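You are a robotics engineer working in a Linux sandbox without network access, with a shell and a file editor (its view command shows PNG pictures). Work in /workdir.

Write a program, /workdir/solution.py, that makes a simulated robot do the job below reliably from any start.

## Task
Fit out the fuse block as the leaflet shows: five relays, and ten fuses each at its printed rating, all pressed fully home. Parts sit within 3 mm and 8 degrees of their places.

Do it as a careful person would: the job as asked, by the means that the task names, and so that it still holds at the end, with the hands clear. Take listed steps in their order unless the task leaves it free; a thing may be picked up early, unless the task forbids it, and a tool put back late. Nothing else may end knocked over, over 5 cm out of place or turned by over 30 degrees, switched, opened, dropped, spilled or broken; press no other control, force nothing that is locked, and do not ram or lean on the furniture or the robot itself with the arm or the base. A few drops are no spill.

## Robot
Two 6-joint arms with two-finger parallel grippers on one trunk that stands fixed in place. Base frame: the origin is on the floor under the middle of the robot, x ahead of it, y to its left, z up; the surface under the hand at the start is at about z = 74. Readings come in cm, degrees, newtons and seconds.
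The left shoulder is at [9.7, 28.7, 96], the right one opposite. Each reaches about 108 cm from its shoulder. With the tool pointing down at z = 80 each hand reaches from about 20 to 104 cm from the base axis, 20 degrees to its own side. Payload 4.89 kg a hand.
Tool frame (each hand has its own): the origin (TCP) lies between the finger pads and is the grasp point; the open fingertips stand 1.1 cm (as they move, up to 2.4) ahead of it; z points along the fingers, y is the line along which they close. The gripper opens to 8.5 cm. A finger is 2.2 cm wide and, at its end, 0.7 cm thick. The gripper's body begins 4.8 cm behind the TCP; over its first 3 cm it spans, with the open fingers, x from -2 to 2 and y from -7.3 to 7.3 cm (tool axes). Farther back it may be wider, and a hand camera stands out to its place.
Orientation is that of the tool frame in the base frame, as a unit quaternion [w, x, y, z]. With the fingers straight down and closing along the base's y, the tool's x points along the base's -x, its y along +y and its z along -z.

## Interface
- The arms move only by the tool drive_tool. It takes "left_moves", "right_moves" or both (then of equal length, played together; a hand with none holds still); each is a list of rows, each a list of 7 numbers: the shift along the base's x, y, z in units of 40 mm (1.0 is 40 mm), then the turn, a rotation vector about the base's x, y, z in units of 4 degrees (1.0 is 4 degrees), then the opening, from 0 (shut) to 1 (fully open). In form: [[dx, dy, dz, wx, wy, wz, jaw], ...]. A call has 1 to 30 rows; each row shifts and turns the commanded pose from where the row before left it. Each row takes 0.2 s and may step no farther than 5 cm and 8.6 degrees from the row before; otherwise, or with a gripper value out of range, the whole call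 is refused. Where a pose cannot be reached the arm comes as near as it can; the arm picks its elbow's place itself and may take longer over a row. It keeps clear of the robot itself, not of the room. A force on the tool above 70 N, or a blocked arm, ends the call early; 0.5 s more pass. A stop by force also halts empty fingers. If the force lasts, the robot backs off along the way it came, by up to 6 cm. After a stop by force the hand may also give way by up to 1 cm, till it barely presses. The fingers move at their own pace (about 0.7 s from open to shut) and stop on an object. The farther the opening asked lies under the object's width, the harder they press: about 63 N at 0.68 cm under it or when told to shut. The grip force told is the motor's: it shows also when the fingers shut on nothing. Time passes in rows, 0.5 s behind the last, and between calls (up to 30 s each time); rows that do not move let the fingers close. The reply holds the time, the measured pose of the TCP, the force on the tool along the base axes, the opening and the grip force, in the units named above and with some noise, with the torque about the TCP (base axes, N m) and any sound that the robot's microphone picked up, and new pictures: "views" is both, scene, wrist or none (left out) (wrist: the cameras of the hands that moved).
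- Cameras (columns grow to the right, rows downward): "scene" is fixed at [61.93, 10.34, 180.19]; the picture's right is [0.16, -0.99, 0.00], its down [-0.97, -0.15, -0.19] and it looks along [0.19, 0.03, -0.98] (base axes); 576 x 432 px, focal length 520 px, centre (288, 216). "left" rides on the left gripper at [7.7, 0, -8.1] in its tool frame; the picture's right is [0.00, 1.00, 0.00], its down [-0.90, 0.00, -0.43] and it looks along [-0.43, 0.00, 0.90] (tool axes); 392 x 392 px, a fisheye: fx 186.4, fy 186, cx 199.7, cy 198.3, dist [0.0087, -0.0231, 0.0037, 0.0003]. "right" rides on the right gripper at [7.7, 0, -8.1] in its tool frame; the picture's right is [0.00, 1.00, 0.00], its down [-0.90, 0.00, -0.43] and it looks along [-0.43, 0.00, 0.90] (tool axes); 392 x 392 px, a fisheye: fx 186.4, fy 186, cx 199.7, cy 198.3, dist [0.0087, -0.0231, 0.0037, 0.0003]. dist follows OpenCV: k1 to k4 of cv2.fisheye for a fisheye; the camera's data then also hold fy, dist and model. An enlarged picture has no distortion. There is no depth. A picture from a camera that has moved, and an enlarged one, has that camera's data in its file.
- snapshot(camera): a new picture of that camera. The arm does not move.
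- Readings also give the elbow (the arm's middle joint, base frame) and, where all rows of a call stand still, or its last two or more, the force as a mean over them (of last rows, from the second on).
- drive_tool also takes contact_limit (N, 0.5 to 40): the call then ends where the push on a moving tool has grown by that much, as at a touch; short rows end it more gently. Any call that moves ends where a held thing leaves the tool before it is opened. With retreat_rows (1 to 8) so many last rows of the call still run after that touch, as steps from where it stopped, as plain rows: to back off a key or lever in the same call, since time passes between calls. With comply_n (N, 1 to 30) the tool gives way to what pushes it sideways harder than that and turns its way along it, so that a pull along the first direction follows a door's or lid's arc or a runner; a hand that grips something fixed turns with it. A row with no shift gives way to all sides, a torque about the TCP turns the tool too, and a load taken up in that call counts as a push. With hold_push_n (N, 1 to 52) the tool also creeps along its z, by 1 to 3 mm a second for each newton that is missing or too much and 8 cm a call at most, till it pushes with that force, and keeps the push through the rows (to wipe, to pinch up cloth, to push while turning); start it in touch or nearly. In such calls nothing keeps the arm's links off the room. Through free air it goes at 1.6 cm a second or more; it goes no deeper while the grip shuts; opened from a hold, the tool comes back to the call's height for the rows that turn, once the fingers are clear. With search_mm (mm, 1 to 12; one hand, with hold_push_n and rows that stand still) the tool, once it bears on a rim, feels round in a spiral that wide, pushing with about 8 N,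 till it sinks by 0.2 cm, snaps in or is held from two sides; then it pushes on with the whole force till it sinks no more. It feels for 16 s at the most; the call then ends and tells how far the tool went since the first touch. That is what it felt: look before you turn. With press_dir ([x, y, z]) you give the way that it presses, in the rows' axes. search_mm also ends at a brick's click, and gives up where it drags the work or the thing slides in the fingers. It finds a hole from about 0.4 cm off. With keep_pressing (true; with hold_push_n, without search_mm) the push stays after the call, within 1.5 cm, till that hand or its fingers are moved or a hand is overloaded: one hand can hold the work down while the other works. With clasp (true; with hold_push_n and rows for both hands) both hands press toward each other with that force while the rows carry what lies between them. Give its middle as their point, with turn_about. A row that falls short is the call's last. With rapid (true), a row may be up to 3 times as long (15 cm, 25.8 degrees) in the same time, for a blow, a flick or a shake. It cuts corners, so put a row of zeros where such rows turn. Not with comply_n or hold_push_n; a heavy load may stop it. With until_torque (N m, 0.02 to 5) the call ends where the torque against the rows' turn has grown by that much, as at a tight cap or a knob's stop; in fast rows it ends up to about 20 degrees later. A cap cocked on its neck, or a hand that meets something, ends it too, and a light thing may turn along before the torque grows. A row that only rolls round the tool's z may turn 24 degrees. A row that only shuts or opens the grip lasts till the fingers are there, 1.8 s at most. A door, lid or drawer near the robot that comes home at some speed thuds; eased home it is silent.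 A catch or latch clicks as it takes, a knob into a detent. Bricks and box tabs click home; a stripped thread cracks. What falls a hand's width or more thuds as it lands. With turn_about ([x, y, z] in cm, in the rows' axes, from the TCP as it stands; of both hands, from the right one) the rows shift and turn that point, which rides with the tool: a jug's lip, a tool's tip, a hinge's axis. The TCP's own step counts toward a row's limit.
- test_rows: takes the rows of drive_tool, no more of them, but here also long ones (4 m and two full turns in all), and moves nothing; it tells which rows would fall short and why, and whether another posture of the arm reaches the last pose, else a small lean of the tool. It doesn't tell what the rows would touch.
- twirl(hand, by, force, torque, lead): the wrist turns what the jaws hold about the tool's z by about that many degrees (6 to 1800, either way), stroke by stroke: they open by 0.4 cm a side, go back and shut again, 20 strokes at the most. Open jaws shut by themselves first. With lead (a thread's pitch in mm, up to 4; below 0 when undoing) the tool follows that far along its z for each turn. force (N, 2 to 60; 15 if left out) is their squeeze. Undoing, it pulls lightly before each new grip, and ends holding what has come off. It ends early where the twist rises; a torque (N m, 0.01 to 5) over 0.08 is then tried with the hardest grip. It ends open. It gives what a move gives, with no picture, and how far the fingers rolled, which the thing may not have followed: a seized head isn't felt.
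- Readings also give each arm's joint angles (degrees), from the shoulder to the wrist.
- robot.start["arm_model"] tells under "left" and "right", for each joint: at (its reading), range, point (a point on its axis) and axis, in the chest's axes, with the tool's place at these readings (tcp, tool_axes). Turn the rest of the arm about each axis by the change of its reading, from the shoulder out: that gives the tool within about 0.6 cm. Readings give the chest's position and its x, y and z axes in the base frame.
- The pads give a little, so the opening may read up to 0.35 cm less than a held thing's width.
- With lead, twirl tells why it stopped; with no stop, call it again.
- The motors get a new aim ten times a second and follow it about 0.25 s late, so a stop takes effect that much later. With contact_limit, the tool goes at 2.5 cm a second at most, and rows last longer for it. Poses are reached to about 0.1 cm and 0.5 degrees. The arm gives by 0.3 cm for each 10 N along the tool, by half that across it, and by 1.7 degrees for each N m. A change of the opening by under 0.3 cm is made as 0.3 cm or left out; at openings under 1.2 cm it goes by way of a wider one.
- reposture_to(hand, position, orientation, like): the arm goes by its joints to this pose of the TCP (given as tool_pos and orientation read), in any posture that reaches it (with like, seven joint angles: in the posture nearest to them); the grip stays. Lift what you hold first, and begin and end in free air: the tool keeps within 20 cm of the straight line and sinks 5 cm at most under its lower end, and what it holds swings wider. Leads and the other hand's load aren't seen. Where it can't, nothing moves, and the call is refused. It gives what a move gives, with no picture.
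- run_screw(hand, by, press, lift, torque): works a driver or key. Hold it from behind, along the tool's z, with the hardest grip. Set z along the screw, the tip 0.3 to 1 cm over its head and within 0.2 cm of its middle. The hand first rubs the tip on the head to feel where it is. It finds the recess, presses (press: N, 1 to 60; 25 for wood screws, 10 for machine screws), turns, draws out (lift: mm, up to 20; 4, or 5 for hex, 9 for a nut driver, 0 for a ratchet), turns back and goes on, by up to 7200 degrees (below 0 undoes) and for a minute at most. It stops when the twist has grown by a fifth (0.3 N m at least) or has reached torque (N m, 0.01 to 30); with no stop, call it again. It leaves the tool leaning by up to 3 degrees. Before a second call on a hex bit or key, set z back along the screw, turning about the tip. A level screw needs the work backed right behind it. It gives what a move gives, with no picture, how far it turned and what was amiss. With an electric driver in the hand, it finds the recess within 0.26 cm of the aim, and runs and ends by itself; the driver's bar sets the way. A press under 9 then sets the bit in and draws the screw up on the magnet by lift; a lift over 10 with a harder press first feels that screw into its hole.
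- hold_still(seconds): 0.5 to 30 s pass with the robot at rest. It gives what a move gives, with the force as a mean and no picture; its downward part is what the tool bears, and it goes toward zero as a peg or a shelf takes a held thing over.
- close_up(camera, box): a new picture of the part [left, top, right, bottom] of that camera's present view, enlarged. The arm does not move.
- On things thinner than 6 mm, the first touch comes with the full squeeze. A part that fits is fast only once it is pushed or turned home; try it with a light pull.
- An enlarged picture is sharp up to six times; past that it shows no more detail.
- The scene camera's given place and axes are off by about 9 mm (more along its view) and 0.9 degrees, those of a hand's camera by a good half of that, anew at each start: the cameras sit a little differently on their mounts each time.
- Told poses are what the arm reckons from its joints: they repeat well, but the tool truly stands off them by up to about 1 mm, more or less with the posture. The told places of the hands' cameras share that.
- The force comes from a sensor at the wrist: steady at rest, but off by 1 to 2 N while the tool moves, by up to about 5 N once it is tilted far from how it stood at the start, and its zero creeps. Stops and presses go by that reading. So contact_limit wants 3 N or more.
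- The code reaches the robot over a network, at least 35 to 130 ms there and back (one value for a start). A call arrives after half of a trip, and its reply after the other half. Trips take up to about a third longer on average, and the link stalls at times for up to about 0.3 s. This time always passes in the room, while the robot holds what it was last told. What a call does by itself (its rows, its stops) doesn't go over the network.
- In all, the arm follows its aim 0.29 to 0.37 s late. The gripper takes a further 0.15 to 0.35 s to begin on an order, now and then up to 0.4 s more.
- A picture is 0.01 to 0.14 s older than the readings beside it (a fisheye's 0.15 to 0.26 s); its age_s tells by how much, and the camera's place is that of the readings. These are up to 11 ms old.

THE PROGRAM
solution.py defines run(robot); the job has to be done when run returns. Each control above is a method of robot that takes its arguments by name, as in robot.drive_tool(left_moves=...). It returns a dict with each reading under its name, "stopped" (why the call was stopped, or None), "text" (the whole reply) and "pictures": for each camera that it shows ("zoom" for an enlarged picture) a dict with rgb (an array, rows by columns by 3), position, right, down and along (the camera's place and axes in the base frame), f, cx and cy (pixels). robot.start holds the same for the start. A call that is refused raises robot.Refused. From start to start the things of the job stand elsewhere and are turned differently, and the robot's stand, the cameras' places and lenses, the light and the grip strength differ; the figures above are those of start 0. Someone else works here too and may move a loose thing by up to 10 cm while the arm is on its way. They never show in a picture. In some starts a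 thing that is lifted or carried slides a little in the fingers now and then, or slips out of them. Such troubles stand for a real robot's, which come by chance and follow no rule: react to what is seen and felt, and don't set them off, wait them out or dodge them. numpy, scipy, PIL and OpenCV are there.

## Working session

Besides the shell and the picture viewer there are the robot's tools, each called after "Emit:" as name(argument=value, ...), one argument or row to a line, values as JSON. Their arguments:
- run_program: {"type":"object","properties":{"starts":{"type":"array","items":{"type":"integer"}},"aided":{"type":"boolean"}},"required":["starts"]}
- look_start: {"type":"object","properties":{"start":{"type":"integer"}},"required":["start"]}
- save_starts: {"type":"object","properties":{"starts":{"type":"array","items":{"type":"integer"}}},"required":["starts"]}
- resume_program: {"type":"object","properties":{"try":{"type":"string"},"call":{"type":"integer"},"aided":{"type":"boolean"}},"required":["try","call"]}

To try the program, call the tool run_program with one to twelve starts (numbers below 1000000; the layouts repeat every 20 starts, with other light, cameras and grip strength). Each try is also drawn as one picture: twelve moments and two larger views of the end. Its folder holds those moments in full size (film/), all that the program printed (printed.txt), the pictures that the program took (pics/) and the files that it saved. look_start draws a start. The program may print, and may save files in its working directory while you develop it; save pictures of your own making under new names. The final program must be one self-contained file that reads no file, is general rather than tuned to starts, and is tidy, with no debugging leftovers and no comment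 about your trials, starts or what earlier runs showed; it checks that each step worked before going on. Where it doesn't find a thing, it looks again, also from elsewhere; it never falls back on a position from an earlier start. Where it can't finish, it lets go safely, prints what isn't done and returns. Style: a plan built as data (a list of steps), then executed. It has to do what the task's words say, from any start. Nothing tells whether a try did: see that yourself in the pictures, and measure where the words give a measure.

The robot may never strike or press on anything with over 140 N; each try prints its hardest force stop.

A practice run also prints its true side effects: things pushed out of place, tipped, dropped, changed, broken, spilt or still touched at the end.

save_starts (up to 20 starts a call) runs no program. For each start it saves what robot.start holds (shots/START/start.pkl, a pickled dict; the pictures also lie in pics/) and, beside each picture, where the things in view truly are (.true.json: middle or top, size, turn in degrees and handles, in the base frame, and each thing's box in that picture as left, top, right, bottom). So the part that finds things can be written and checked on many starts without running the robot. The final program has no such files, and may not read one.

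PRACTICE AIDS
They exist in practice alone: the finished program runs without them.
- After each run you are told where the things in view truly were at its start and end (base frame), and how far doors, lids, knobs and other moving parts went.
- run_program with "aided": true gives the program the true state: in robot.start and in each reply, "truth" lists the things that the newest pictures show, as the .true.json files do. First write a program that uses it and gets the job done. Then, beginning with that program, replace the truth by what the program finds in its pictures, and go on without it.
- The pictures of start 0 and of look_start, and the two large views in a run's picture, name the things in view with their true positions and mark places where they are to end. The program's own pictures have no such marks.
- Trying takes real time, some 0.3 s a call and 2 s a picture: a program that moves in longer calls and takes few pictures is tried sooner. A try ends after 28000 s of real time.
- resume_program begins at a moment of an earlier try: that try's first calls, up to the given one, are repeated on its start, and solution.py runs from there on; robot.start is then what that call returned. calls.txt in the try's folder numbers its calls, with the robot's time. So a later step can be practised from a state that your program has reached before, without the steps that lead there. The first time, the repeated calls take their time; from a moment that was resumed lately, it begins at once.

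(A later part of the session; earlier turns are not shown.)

```bash
cd /workdir; for k in 100 101 102 103 104 105; do echo "== $k"; grep -E "TROUBLE|SURVEY|STOPPED|HEARD|SLID" runs/011_start$k/log.txt | cut -c1-170 | awk '{k=$2 $3 $4 $5 $6 $7 $8; c[k]++; if(c[k]<=2) print}'; done
```

```text
== 100
 167 SURVEY 16 missing {'black relay': 1, '40 A fuse': 2} []
 239  load 0.58 d=[-0.01, 0.0, -0.0] r=0.1 | 0.77 d=[-0.1, 0.01, 0.17] r=0.9 SLID
 357 TROUBLE no way for [('black relay', (3.4, -10.4))], missing Counter({'40 A fuse': 2, 'black relay': 1})
 496 TROUBLE no way for [('40 A fuse', (-2.2, 1.3))], missing Counter({'40 A fuse': 2, 'black relay': 1})
 579  load 0.51 d=[0.01, -0.04, 0.02] r=0.0 | 0.73 d=[-0.1, -0.07, 0.17] r=2.4 SLID
 617  load 0.56 d=[-0.02, -0.02, -0.02] r=-0.3 | 0.75 d=[-0.06, -0.05, -0.0] r=-3.6 SLID
 638  load 0.41 d=[-0.02, 0.04, -0.01] r=-0.3 | 0.61 d=[-0.08, 0.06, 0.04] r=-1.6 SLID
 697 TROUBLE no way for [('40 A fuse', (-2.2, -6.5))], missing Counter({'40 A fuse': 2, 'black relay': 1})
== 101
 101 SURVEY 17 missing {} [('flasher', 'askew')]
 149  load 0.46 d=[0.0, 0.01, -0.01] r=-0.0 | 0.97 d=[0.06, 0.01, 0.06] r=0.2 SLID
 498 TROUBLE the 40 A fuse is no longer where it was
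 516  load 0.59 d=[-0.0, 0.0, -0.01] r=-0.2 | 0.72 d=[-0.05, -0.0, 0.12] r=-2.2 SLID
 532  load 0.59 d=[-0.02, 0.02, 0.0] r=-0.5 | 0.75 d=[-0.09, 0.02, 0.13] r=-1.8 SLID
 640  load 0.43 d=[-0.01, -0.03, 0.0] r=-0.6 | 0.65 d=[-0.01, -0.03, -0.04] r=-1.9 SLID
 715 TROUBLE the 20 A fuse doesn't go into its place
 747  load 0.60 d=[-0.02, -0.04, -0.0] r=-0.1 | 0.73 d=[-0.08, -0.05, 0.15] r=-2.2 SLID
 839 TROUBLE the 20 A fuse doesn't go into its place
 869  load 0.66 d=[0.03, -0.0, 0.01] r=0.4 | 0.83 d=[-0.16, -0.02, 0.23] r=-0.2 SLID
 993  load 0.65 d=[-0.02, 0.03, -0.02] r=-0.0 | 0.76 d=[-0.28, 0.03, 0.26] r=0.2 SLID
1129  load 0.51 d=[-0.01, 0.05, 0.01] r=-0.7 | 0.75 d=[-0.05, 0.05, 0.08] r=-2.3 SLID
1234  load 0.53 d=[0.02, -0.0, 0.02] r=-0.3 | 0.66 d=[-0.27, 0.01, 0.3] r=2.7 SLID
1534  load 0.55 d=[0.02, 0.02, 0.01] r=0.1 | 0.69 d=[-0.23, -0.01, 0.25] r=1.6 SLID
1695  load 0.52 d=[-0.01, -0.0, 0.01] r=-0.2 | 0.78 d=[-0.13, 0.01, 0.24] r=-0.2 SLID
1825  load 0.63 d=[0.02, 0.01, 0.01] r=0.3 | 0.75 d=[-0.24, 0.01, 0.3] r=0.0 SLID
1955  load 0.63 d=[0.05, -0.02, 0.02] r=0.3 | 0.76 d=[-0.19, -0.0, 0.3] r=-0.2 SLID
1996  load 0.62 d=[0.01, 0.02, 0.0] r=0.7 | 0.76 d=[-0.06, 0.02, 0.12] r=-2.0 SLID
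2121  load 0.60 d=[-0.03, -0.03, -0.01] r=-0.2 | 0.72 d=[-0.08, -0.03, 0.14] r=-1.9 SLID
2207  load 0.75 d=[0.01, 0.04, 0.01] r=-0.1 | 0.85 d=[0.18, 0.02, -0.24] r=-0.4 SLID
2239  load 0.67 d=[0.05, -0.04, 0.03] r=0.2 | 0.81 d=[-0.14, -0.02, 0.23] r=-0.1 SLID
2260  load 0.57 d=[-0.01, 0.01, 0.01] r=-0.4 | 0.73 d=[0.06, -0.0, -0.02] r=-0.9 SLID
2382  load 0.61 d=[0.01, 0.02, 0.02] r=-0.0 | 0.76 d=[-0.16, 0.03, 0.2] r=-0.8 SLID
2527  load 0.60 d=[-0.02, 0.02, -0.0] r=-0.4 | 0.75 d=[-0.09, 0.01, 0.12] r=-1.7 SLID
2629  load 0.59 d=[0.02, -0.01, 0.02] r=0.1 | 0.73 d=[-0.11, -0.02, 0.15] r=-1.9 SLID
2658  load 0.55 d=[-0.0, 0.01, -0.0] r=-0.0 | 0.75 d=[0.18, -0.03, -0.19] r=1.4 SLID
2667  load 0.48 d=[-0.02, 0.02, -0.02] r=0.1 | 0.70 d=[0.06, 0.02, -0.31] r=-3.3 SLID
2836  load 0.52 d=[-0.03, -0.03, -0.0] r=0.0 | 0.89 d=[-0.23, -0.01, 0.32] r=4.3 SLID
2861  load 0.59 d=[0.01, 0.01, 0.04] r=-0.1 | 0.70 d=[0.1, 0.0, -0.07] r=10.1 SLID
2926 TROUBLE the 40 A fuse doesn't go into its place
== 102
 179 SURVEY 16 missing {'40 A fuse': 2} [('grey relay', 'askew')]
 302  load 0.80 d=[0.0, -0.0, -0.02] r=0.6 | 0.94 d=[-0.1, -0.01, 0.17] r=1.2 SLID
 437  load 0.62 d=[-0.01, -0.0, -0.01] r=0.1 | 0.76 d=[0.05, -0.0, 0.04] r=0.2 SLID
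 524  load 0.51 d=[0.02, 0.01, 0.01] r=-0.0 | 0.75 d=[-0.12, -0.02, 0.29] r=0.0 SLID
 545  load 0.56 d=[-0.01, 0.02, -0.0] r=-0.3 | 0.77 d=[-0.11, 0.02, 0.16] r=-1.4 SLID
 558 TROUBLE no way for [('40 A fuse', (-2.2, 1.3))], missing Counter({'40 A fuse': 2})
 576  load 0.66 d=[-0.01, 0.0, -0.01] r=-0.1 | 0.77 d=[0.08, 0.02, 0.03] r=1.1 SLID
 664  load 0.56 d=[-0.01, 0.01, -0.0] r=0.0 | 0.67 d=[-0.02, 0.01, 0.06] r=-0.6 SLID
 744  load 0.68 d=[-0.02, -0.0, 0.03] r=0.3 | 0.85 d=[-0.17, -0.03, 0.25] r=-4.3 SLID
 790  load 0.60 d=[0.0, 0.03, 0.02] r=-0.1 | 0.75 d=[0.09, 0.05, -0.15] r=1.1 SLID
 803 TROUBLE no way for [('40 A fuse', (-2.2, -6.5))], missing Counter({'40 A fuse': 2})
== 103
 175 SURVEY 17 missing {'40 A fuse': 1} [('40 A fuse', 'askew'), ('flasher', 'askew')]
 337    STOPPED stopped in row 10 (left hand): the held thing left the tool; the commanded pose is now the measured one
 337 TROUBLE the left hand was stopped on its way (stopped in row 10 (left hand): the held thing left the tool; the commanded pose is now the measured one)
 565  load 0.27 d=[0.02, -0.02, -0.02] r=-0.1 | 0.46 d=[0.02, 0.03, 0.12] r=-1.5 SLID
 601  load 0.43 d=[-0.01, 0.02, -0.01] r=-0.1 | 0.56 d=[0.22, 0.01, 0.02] r=-0.3 SLID
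 607 TROUBLE the black relay doesn't go into its place
 698  load 0.37 d=[0.0, -0.01, -0.03] r=-0.0 | 0.72 d=[0.01, -0.01, 0.11] r=0.1 SLID
 749  load 0.74 d=[0.01, 0.01, 0.0] r=0.2 | 0.89 d=[-0.07, 0.0, 0.18] r=1.8 SLID
 805  load 0.61 d=[0.02, 0.0, 0.01] r=0.2 | 0.79 d=[-0.06, 0.01, 0.17] r=2.3 SLID
 891  load 0.57 d=[-0.0, -0.02, 0.01] r=-0.4 | 0.79 d=[0.03, -0.0, 0.05] r=-6.6 SLID
 928 TROUBLE the fingers didn't close on the 40 A fuse
 998 TROUBLE no way for [('40 A fuse', (-2.2, 1.3))], missing Counter({'40 A fuse': 1})
1016  load 0.55 d=[-0.01, -0.01, -0.01] r=0.1 | 0.70 d=[-0.01, -0.02, 0.19] r=1.7 SLID
1106 TROUBLE the fingers didn't close on the 60 A fuse
1767  load 0.60 d=[0.01, 0.03, 0.02] r=-0.2 | 0.75 d=[-0.05, 0.03, 0.06] r=-2.8 SLID
1797 TROUBLE no way for [('40 A fuse', (-2.2, -6.5)), ('60 A fuse', (-2.2, -9.1))], missing Counter({'40 A fuse': 1})
== 104
 210 SURVEY 13 missing {'black relay': 1, '40 A fuse': 2} [('blue relay', 'askew')]
 278  load 0.73 d=[0.0, 0.0, 0.0] r=0.0 | 0.88 d=[-0.0, 0.0, 0.01] r=0.1 SLID
 299    STOPPED stopped in row 2 (right hand): the force on the tool passed its limit at 70 N (the readings are from after the stop); the commanded pose is 
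 299 TROUBLE the flasher slipped out of the fingers
 300    STOPPED stopped in row 3 (right hand): the held thing left the tool; the commanded pose is now the measured one
 480 TROUBLE the fingers didn't close on the blue relay
 711  load 0.51 d=[0.01, -0.01, 0.03] r=-1.0 | 0.86 d=[-0.11, 0.0, 0.29] r=-1.6 SLID
 756  load 0.43 d=[-0.01, 0.04, 0.01] r=0.2 | 0.89 d=[-0.11, 0.01, 0.01] r=0.1 SLID
 813  load 0.52 d=[-0.0, 0.0, -0.0] r=-0.0 | 0.98 d=[0.05, 0.0, -0.18] r=-0.3 SLID
 834    STOPPED stopped in row 20 (left hand): the held thing left the tool; the commanded pose is now the measured one
 834 TROUBLE the left hand was stopped on its way (stopped in row 20 (left hand): the held thing left the tool; the commanded pose is now the measured one)
1001  load 0.60 d=[-0.0, -0.07, -0.01] r=0.0 | 0.70 d=[-0.18, -0.05, 0.18] r=-0.2 SLID
1033 TROUBLE no way for [('40 A fuse', (-2.2, 1.3))], missing Counter({'40 A fuse': 2})
1074  load 0.40 d=[0.01, 0.02, 0.05] r=-0.1 | 0.68 d=[-0.1, 0.04, 0.4] r=-6.0 SLID
1111  load 0.58 d=[-0.04, -0.02, -0.03] r=-0.2 | 0.71 d=[-0.19, -0.0, 0.08] r=-2.0 SLID
1204    STOPPED stopped in row 30 (left hand): the held thing left the tool; the commanded pose is now the measured one
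1204 TROUBLE the left hand was stopped on its way (stopped in row 30 (left hand): the held thing left the tool; the commanded pose is now the measured one)
1279 TROUBLE there is no clear way
1286 TROUBLE there is no clear way
1430 TROUBLE no way for [('40 A fuse', (-2.2, -6.5))], missing Counter({'40 A fuse': 2})
== 105
 142 SURVEY 26 missing {} [('20 A fuse', 'askew'), ('60 A fuse', 'askew')]
 235  load 0.47 d=[-0.02, -0.01, -0.02] r=0.1 | 0.90 d=[-0.02, 0.01, 0.16] r=0.1 SLID
 260 TROUBLE the fingers didn't close on the flasher
 375 TROUBLE the grey relay doesn't go into its place
 452 TROUBLE no way for [('flasher', (3.4, 0.0)), ('grey relay', (3.4, -5.2))], missing Counter()
 495  load 0.60 d=[-0.02, -0.0, -0.01] r=-0.5 | 0.73 d=[-0.15, -0.0, 0.17] r=-1.7 SLID
 596  load 0.62 d=[0.0, 0.03, 0.02] r=-0.4 | 0.73 d=[-0.14, 0.03, 0.12] r=-2.1 SLID
 711  load 0.63 d=[0.03, 0.01, -0.0] r=0.4 | 0.79 d=[-0.2, 0.04, 0.27] r=-0.6 SLID
 734  load 0.68 d=[-0.0, -0.04, 0.02] r=-0.3 | 0.79 d=[0.18, -0.03, -0.23] r=7.9 SLID
 799 TROUBLE the 30 A fuse doesn't go into its place
 874  load 0.61 d=[-0.02, -0.01, 0.02] r=0.3 | 0.74 d=[-0.21, -0.01, 0.31] r=-4.5 SLID
 977  load 0.61 d=[0.02, 0.0, 0.03] r=0.3 | 0.72 d=[-0.14, -0.01, 0.21] r=-1.5 SLID
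1001  load 0.59 d=[-0.01, -0.01, -0.0] r=0.1 | 0.77 d=[-0.07, 0.0, 0.29] r=1.8 SLID
1027    STOPPED stopped in row 1 (left hand): the held thing left the tool; the commanded pose is now the measured one
1029 TROUBLE the 20 A fuse slipped out of the fingers
1083 TROUBLE no way for [('60 A fuse', (-2.2, -9.1))], missing Counter()
```

```bash
cd /workdir; ls; wc -l src/*.py; cat solution.py
```

```text
ba.py
mont.py
pics
runs
shots
solution.py
src
start0
t.py
t2.py
t_kin.py
v
   246 src/bench.py
     9 src/data.py
    73 src/dev.py
   118 src/fit0.py
   103 src/hand.py
    89 src/job.py
   148 src/kin.py
    25 src/look.py
    28 src/mock.py
   158 src/moves.py
   110 src/parts.py
   155 src/planner.py
   107 src/reach.py
   195 src/shapes.py
    30 src/show.py
   119 src/stock.py
    53 src/trial.py
   222 src/vision.py
    16 src/world.py
  2004 total
import sys; sys.path.insert(0,'/workdir/src')
from trial import trial
def run(robot): trial(robot)
```

```bash
cd /workdir/src; cat kin.py shapes.py
```

```text
import collections
import contextlib
import copy
import itertools

import cv2
import numpy as np
from scipy.optimize import least_squares
from scipy.spatial import ConvexHull
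from scipy.spatial.transform import Rotation

# ---------------------------------------------------------------- poses (4x4, cm)

EX, EY, EZ = np.eye(3)
DOWN = np.diag([-1.0, 1.0, -1.0])


def unit(v):
    v = np.asarray(v, float)
    return v / np.linalg.norm(v)


def rot(axis, degrees):
    return cv2.Rodrigues(unit(axis) * np.radians(degrees))[0]


def pose(R=None, p=(0, 0, 0)):
    T = np.eye(4)
    if R is not None:
        T[:3, :3] = R
    T[:3, 3] = p
    return T


def inv(T):
    return pose(T[:3, :3].T, -T[:3, :3].T @ T[:3, 3])


def apply(T, points):
    return np.asarray(points, float) @ T[:3, :3].T + T[:3, 3]


def shifted(T, d):
    return pose(T[:3, :3], T[:3, 3] + d)


def twist(v):
    """The pose of a shift (cm) and a rotation vector (rad)."""
    return pose(cv2.Rodrigues(np.asarray(v[3:6], float))[0], v[:3])


def rotvec(R):
    return Rotation.from_matrix(R).as_rotvec()


def swung(T, about, old, new):
    """The pose turned about a point by the least that takes one direction to another."""
    axis = np.cross(old, new)
    R = cv2.Rodrigues(axis / (np.linalg.norm(axis) + 1e-12) * np.arctan2(np.linalg.norm(axis), old @ new))[0]
    return pose(R, about - R @ about) @ T


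def gap(A, B):
    """Distance (cm) and angle (degrees) between two poses."""
    return np.linalg.norm(A[:3, 3] - B[:3, 3]), np.degrees(np.linalg.norm(rotvec(A[:3, :3] @ B[:3, :3].T)))


def blend(A, B, share):
    turn = cv2.Rodrigues(share * rotvec(B[:3, :3] @ A[:3, :3].T))[0]
    return pose(turn @ A[:3, :3], A[:3, 3] + share * (B[:3, 3] - A[:3, 3]))


def between(A, B, step):
    """Poses on the straight way from A to B, without A."""
    off, angle = gap(A, B)
    n = int(max(1, np.ceil(off / step), np.ceil(angle / 6)))
    return [blend(A, B, (i + 1) / n) for i in range(n)]


# ---------------------------------------------------------------- arm kinematics

class Kinematics:
    """One six-joint arm (three parallel middle joints), sized from the robot's own description."""

    def __init__(self, start, side):
        model = start["arm_model"][side]
        chest = pose(np.array(start["chest axes"]).T, start["chest position"])
        self.used = [i for i, a in enumerate(model["axis"]) if np.linalg.norm(a) > 0.5]
        self.limits = np.array(model["range"])[self.used]
        point = apply(chest, np.array(model["point"])[self.used])
        lateral = unit(chest[:3, :3] @ model["axis"][self.used[1]])
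        tool_z = unit(chest[:3, :3] @ model["tool_axes"][2])
        tcp = apply(chest, model["tcp"])
        wrist_axis = unit(chest[:3, :3] @ model["axis"][self.used[4]])

        def across(d):
            return np.linalg.norm(d - lateral * (d @ lateral))

        self.mirror = np.array([1.0, 1.0 if side == "right" else -1.0, 1.0])
        self.base = point[0]
        self.upper, self.fore = across(point[2] - point[1]), across(point[3] - point[2])
        self.offset = abs((point[4] - point[0]) @ lateral)
        self.wrist = abs((tcp - point[4]) @ wrist_axis)
        self.hand = (tcp - point[4]) @ tool_z

    def fk(self, q):
        """Tool poses (n, 4, 4) for joint angles (n, 6)."""
        q = np.radians(np.atleast_2d(q))
        pitch = q[:, 1] + q[:, 2] - q[:, 3]
        swing = Rotation.from_euler("z", q[:, :1]).as_matrix()
        R = swing @ Rotation.from_euler("YXZ", np.c_[pitch, np.pi / 2 - q[:, 4], -q[:, 5]]).as_matrix() @ DOWN
        R = R * self.mirror[:, None] * self.mirror
        T = np.tile(np.eye(4), (len(q), 1, 1))
        T[:, :3, :3] = R
        T[:, :3, 3] = self.joints(np.degrees(q))[:, -1] + self.hand * R[:, :, 2]
        return T

    def joints(self, q):
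        """Elbow, first, second and third wrist joint (n, 4, 3)."""
        q = np.radians(np.atleast_2d(q))
        a, b, pitch = q[:, 1], q[:, 1] + q[:, 2], q[:, 1] + q[:, 2] - q[:, 3]
        zero = np.zeros(len(q))
        elbow = self.upper * np.c_[np.sin(a), zero, np.cos(a)]
        first = elbow + self.fore * np.c_[np.sin(b), zero, np.cos(b)]
        second = first + self.offset * EY
        third = second + self.wrist * np.c_[np.cos(pitch), zero, -np.sin(pitch)]
        swing = Rotation.from_euler("z", q[:, :1]).as_matrix()
        local = np.stack([elbow, first, second, third], 1)
        return self.base + np.einsum("nij,nkj->nki", swing, local) * self.mirror

    def ik(self, T):
        """Elbow-up joint angles (n, 6) for tool poses, and how far each stays from the arm's limits (degrees)."""
        T = np.asarray(T).reshape(-1, 4, 4)
        R = T[:, :3, :3] * self.mirror[:, None] * self.mirror
        w = (T[:, :3, 3] - self.hand * T[:, :3, 2] - self.base) * self.mirror
        radius = np.maximum(np.hypot(w[:, 0], w[:, 1]), self.offset + 1e-3)
        swing = np.arctan2(w[:, 1], w[:, 0]) - np.arcsin(self.offset / radius)
        M = Rotation.from_euler("z", -swing[:, None]).as_matrix() @ R @ DOWN
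        pitch = np.arctan2(M[:, 0, 2], M[:, 2, 2])
        lean = np.arcsin(np.clip(-M[:, 1, 2], -1, 1))
        roll = np.arctan2(M[:, 1, 0], M[:, 1, 1])
        r = np.sqrt(radius ** 2 - self.offset ** 2) - self.wrist * np.cos(pitch)
        h = w[:, 2] + self.wrist * np.sin(pitch)
        bend = np.arccos(np.clip((r * r + h * h - self.upper ** 2 - self.fore ** 2) / (2 * self.upper * self.fore), -1, 1))
        lift = np.arctan2(r, h) - np.arctan2(self.fore * np.sin(bend), self.upper + self.fore * np.cos(bend))
        q = np.degrees(np.c_[swing, lift, bend, lift + bend - pitch, np.pi / 2 - lean, -roll])
        room = np.minimum(q - self.limits[:, 0], self.limits[:, 1] - q).min(1)
        return q, np.minimum(room, 75.0 - np.abs(q[:, 4] - 90.0))
from kin import *  # build: drop

# ---------------------------------------------------------------- shapes (cm)

CORNERS = np.array(list(itertools.product((1.0, -1.0), repeat=3)))


def cuboid(low, high, bevel=0.0):
    middle, half = np.add(high, low) / 2, np.subtract(high, low) / 2
    if not bevel:
        return middle + CORNERS * half
    return middle + np.concatenate([CORNERS * (half - bevel * (1 - e)) for e in np.eye(3)])


def blade(x, half_width, length):
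    outline = ((half_width, 0.0), (half_width, 0.15 - length), (half_width - 0.12, -length))
    return np.array([(x + s * a, t * 0.04, z) for a, z in outline for s in (1, -1) for t in (1, -1)])


def drum(*rings):
    angles = np.radians(np.arange(0, 360, 10))
    return np.array([(r * np.cos(a), r * np.sin(a), z) for r, z in rings for a in angles])


def marks(points, tangents):
    """Edge rows for lines on an upward face that is brighter to the right of each tangent."""
    up = np.tile(EZ, (len(points), 1))
    return np.c_[points, tangents, up, up, np.ones(len(points))]


def hollow(x, y, half_x, half_y, z=0.0, step=0.2):
    """Edge rows for the rim of a dark rectangle in an upward face."""
    points, tangents = [], []
    for tangent, length, away in ((EX, half_x, half_y), (EY, half_y, half_x), (-EX, half_x, half_y), (-EY, half_y, half_x)):
        n = max(1, int(2 * length / step) - 1)
        for t in np.linspace(-length, length, n + 2)[1:-1]:
            points.append(np.array([x, y, z]) + t * tangent + away * np.cross(tangent, EZ))
            tangents.append(tangent)
    return marks(np.array(points), np.array(tangents))


class Shape:
    """Convex solids (the body, then the metal pins) and points along their edges.

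    An edge row holds a point, the tangent, the normals of the two faces that meet there, and whether the
    way of the contrast is known.
    """

    def __init__(self, body, pins=(), extra=(), step=0.16, exact_pins=True):
        self.body, self.pins = list(body), list(pins)
        self.planes, rows = [], list(extra)
        for corners in self.body + self.pins * exact_pins:
            hull = ConvexHull(corners)
            self.planes.append(np.unique(hull.equations.round(5), axis=0))
            normals = hull.equations[:, :3]
            for face, k in itertools.product(range(len(normals)), range(3)):
                other = hull.neighbors[face, k]
                a, b = corners[np.delete(hull.simplices[face], k)]
                length = np.linalg.norm(b - a)
                if other > face and normals[face] @ normals[other] < 0.9999 and length > 0.17:
                    n = max(1, int(length / step))
                    points = a + (b - a) * (np.arange(n)[:, None] + 0.5) / n
                    rows.append(np.c_[points, np.tile(np.r_[(b - a) / length, normals[face], normals[other], 0], (n, 1))])
        self.edges = np.concatenate(rows)
        self.corners = np.concatenate(self.body + self.pins)
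        self.middle = (self.corners.max(0) + self.corners.min(0)) / 2

    def boxes(self, T):
        return [Box(T, np.concatenate(solids).min(0), np.concatenate(solids).max(0)) for solids in (self.body, self.pins)]

    def resting(self, R, point):
        """The pose in which the shape, turned by R, stands on a level surface with its middle over a point."""
        corners = self.corners @ R.T
        return pose(R, point - np.r_[(R @ self.middle)[:2], corners[:, 2].min()])

    def printed(self, rows):
        other = copy.copy(self)
        other.edges = np.concatenate([self.edges, rows])
        return other

    def seen_edges(self, T, eye, blinds=()):
        """The edge rows that an eye sees of the shape at T, past the boxes given."""
        local = apply(inv(T), eye)
        e = self.edges
        a, b = ((local - e[:, :3]) * e[:, 6:9]).sum(1), ((local - e[:, :3]) * e[:, 9:12]).sum(1)
        sharp = ((e[:, 6:9] * e[:, 9:12]).sum(1) < 0.8) | (e[:, 12] != 0)
        e = e[(np.maximum(a, b) > 0) & (sharp | (a * b < 0))]
        for planes in self.planes:
            e = e[~behind(e[:, :3], local, planes, -0.012)]
        for box in blinds:
            e = e[~behind(apply(T, e[:, :3]), eye, box.planes(), 0.05)]
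        return e


def behind(points, eye, planes, grow=0.0):
    """Which points a convex solid hides from an eye."""
    a = points @ planes[:, :3].T + planes[:, 3] - grow
    b = planes[:, :3] @ eye + planes[:, 3] - grow
    t = a / (a - b + 1e-12)
    enter, leave = np.where(a > b, t, 0.0).max(1, initial=0.0), np.where(a <= b, t, 1.0).min(1, initial=1.0)
    return enter < leave


class Box:
    """A box in a frame, with the room that the hand should leave round it."""

    def __init__(self, frame, low, high, berth=0.0):
        self.T = frame @ pose(p=np.add(high, low) / 2)
        self.half = np.abs(np.subtract(high, low)) / 2
        self.berth = berth

    def moved(self, T):
        return Box(T @ self.T, -self.half, self.half, self.berth)

    def corners(self):
        return apply(self.T, CORNERS * self.half)

    def planes(self):
        normals = np.r_[self.T[:3, :3].T, -self.T[:3, :3].T]
        return np.c_[normals, -normals @ self.T[:3, 3] - np.tile(self.half, 2)]


# ---------------------------------------------------------------- the parts; z = 0 is the face that seats

FUSE = Shape([cuboid((-1.35, -0.39, 0), (1.35, 0.39, 1.92)), cuboid((-1.46, -0.44, 1.92), (1.46, 0.44, 2.15))],
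             [blade(x, 0.405, 1.28) for x in (0.815, -0.815)], step=0.12)
RELAY_PINS = ((0, 0.84, 0), (0, -0.84, 0), (0.84, 0, 90), (-0.7, 0, 0))
PIN_BUNDLE = [cuboid((-0.9, -0.9, -1.1), (0.9, 0.9, 0))]
CUBE = Shape([cuboid((-1.4, -1.4, 0), (1.4, 1.4, 2.6), 0.15)], PIN_BUNDLE, exact_pins=False)
CAN = Shape([drum((1.46, 0.3), (1.46, 2.96), (1.343, 3.2)), drum((1.49, 0), (1.49, 0.3))], PIN_BUNDLE, exact_pins=False)

# ---------------------------------------------------------------- the fixtures; z = 0 is the face that parts rest on

BLOCK_HEIGHT, RACK_HEIGHT = 4.38, 1.73
RACK_OFFSET = 29.2
FUSE_SEATS = [(-2.2, (4.5 - i) * 2.6) for i in range(10)]
RELAY_SEATS = [(3.4, (2 - i) * 5.2) for i in range(5)]
HOLDER_SLOTS = [(x, (2.5 - i) * 2.6) for x in (2.5, -2.5) for i in range(6)]
TRAY_POCKETS = [(x, (1 - i) * 5.0) for x in (2.5, -2.5) for i in range(3)]

# Name, height, half size of the body and of the flange, and the bolts.
FIXTURE_SIZES = [("block", BLOCK_HEIGHT, (6.2, 14.1), (6.3, 16.5), list(itertools.product((5, -5), (15.4, -15.4)))),
                 ("holder", RACK_HEIGHT, (4.65, 7.9), (4.65, 9.7), [(0, 9.1), (0, -9.1)]),
                 ("tray", RACK_HEIGHT, (4.8, 7.45), (4.8, 9.2), [(0, 8.5), (0, -8.5)])]

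BLOCK_SLOTS = [(x + dx, y, 0.418, 0.077) for x, y in FUSE_SEATS for dx in (0.81, -0.81)] + [
    (x + dx, y + dy, *((0.077, 0.332) if turn else (0.332, 0.077))) for x, y in RELAY_SEATS for dx, dy, turn in RELAY_PINS]
BLOCK_RIMS = [hollow(x, y, a + flare, b + flare, z, 0.25) for x, y, a, b in BLOCK_SLOTS for flare, z in ((0.12, 0), (0, -0.14))]
BLOCK_PRINT_Z = -0.12
BLOCK_OUTLINE = Shape([cuboid((-6.1, -14.1, -4.1), (6.1, 14.1, BLOCK_PRINT_Z))], step=0.4)
BLOCK = Shape([cuboid((-6.1, -14.1, -4.1), (6.1, 14.1, -0.2))], extra=BLOCK_RIMS, step=100)
HOLDER = Shape([cuboid((-4.65, -7.9, -1.45), (4.65, 7.9, 0))], extra=[hollow(x, y, 1.31, 0.15) for x, y in HOLDER_SLOTS], step=0.5)
TRAY = Shape([cuboid((-4.8, -7.45, -1.45), (4.8, 7.45, 0))], extra=[hollow(x, y, 1.13, 1.05, step=0.3) for x, y in TRAY_POCKETS], step=0.5)

LEAFLET_SIZE, LEAFLET_SLOPE = (42.0, 29.7), 64.0


def leaflet_board(length):
    """The lowest part of the leaflet's board; the origin is the middle of the edge that it stands on."""
    return apply(pose(rot(EY, -LEAFLET_SLOPE)), cuboid((0, -LEAFLET_SIZE[0] / 2, -0.05), (length, LEAFLET_SIZE[0] / 2, 0)))


LEAFLET, LEAFLET_FOOT = (Shape([leaflet_board(length)], step=0.7) for length in (LEAFLET_SIZE[1], 9))

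# ---------------------------------------------------------------- the gripper, in the tool's frame

FULL_OPENING = 8.5
PAD_HALF_WIDTH, PAD_LENGTH = 1.1, 3.75


def fingertip(opening):
    """How far the fingertips stand ahead of the TCP."""
    return np.sqrt(5.715 ** 2 - (opening / 2 - 0.5) ** 2) - 3.2


def gripper_boxes(opening, width=None):
    """The hand's boxes; with a width, the fingers fill all that they sweep between it and the opening."""
    width = opening if width is None else width
    tip, inner, outer, tool = fingertip(width), width / 2, opening / 2, np.eye(4)
    boxes = [Box(tool, (-2.0, -outer - 4.2, -4.8), (2.0, outer + 4.2, tip - 5.4), 0.2),
             Box(tool, (-2.0, -7.3, -10.2), (2.0, 7.3, -4.8), 0.3),
             Box(tool, (-5.6, -2.0, -12.2), (-3.2, 2.0, -8.3), 0.5),
             Box(pose(rot(EY, -25), (8.0, 0, -10.1)), (-1.5, -1.4, -1.3), (1.5, 1.4, 1.3), 0.4),
             Box(pose(rot(EY, -25), (5.2, 0, -11.7)), (-1.8, -0.7, -0.5), (1.8, 0.7, 0.5), 0.4)]
    for s in (1, -1):
        boxes += [Box(tool, (-PAD_HALF_WIDTH, s * inner, tip - PAD_LENGTH), (PAD_HALF_WIDTH, s * (outer + 0.75), tip)),
                  Box(tool, (-0.75, s * (inner + 0.75), tip - 4.0), (0.75, s * (outer + 1.35), tip - 0.65)),
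                  Box(tool, (-1.5, s * (inner + 0.1), tip - 5.4), (1.5, s * (outer + 3.15), tip - 3.9), 0.1)]
    return boxes


def blind_boxes(opening):
    """The boxes of the hand that stand in its own camera's picture."""
    boxes = gripper_boxes(opening)
    return boxes[:2] + boxes[5:]
```

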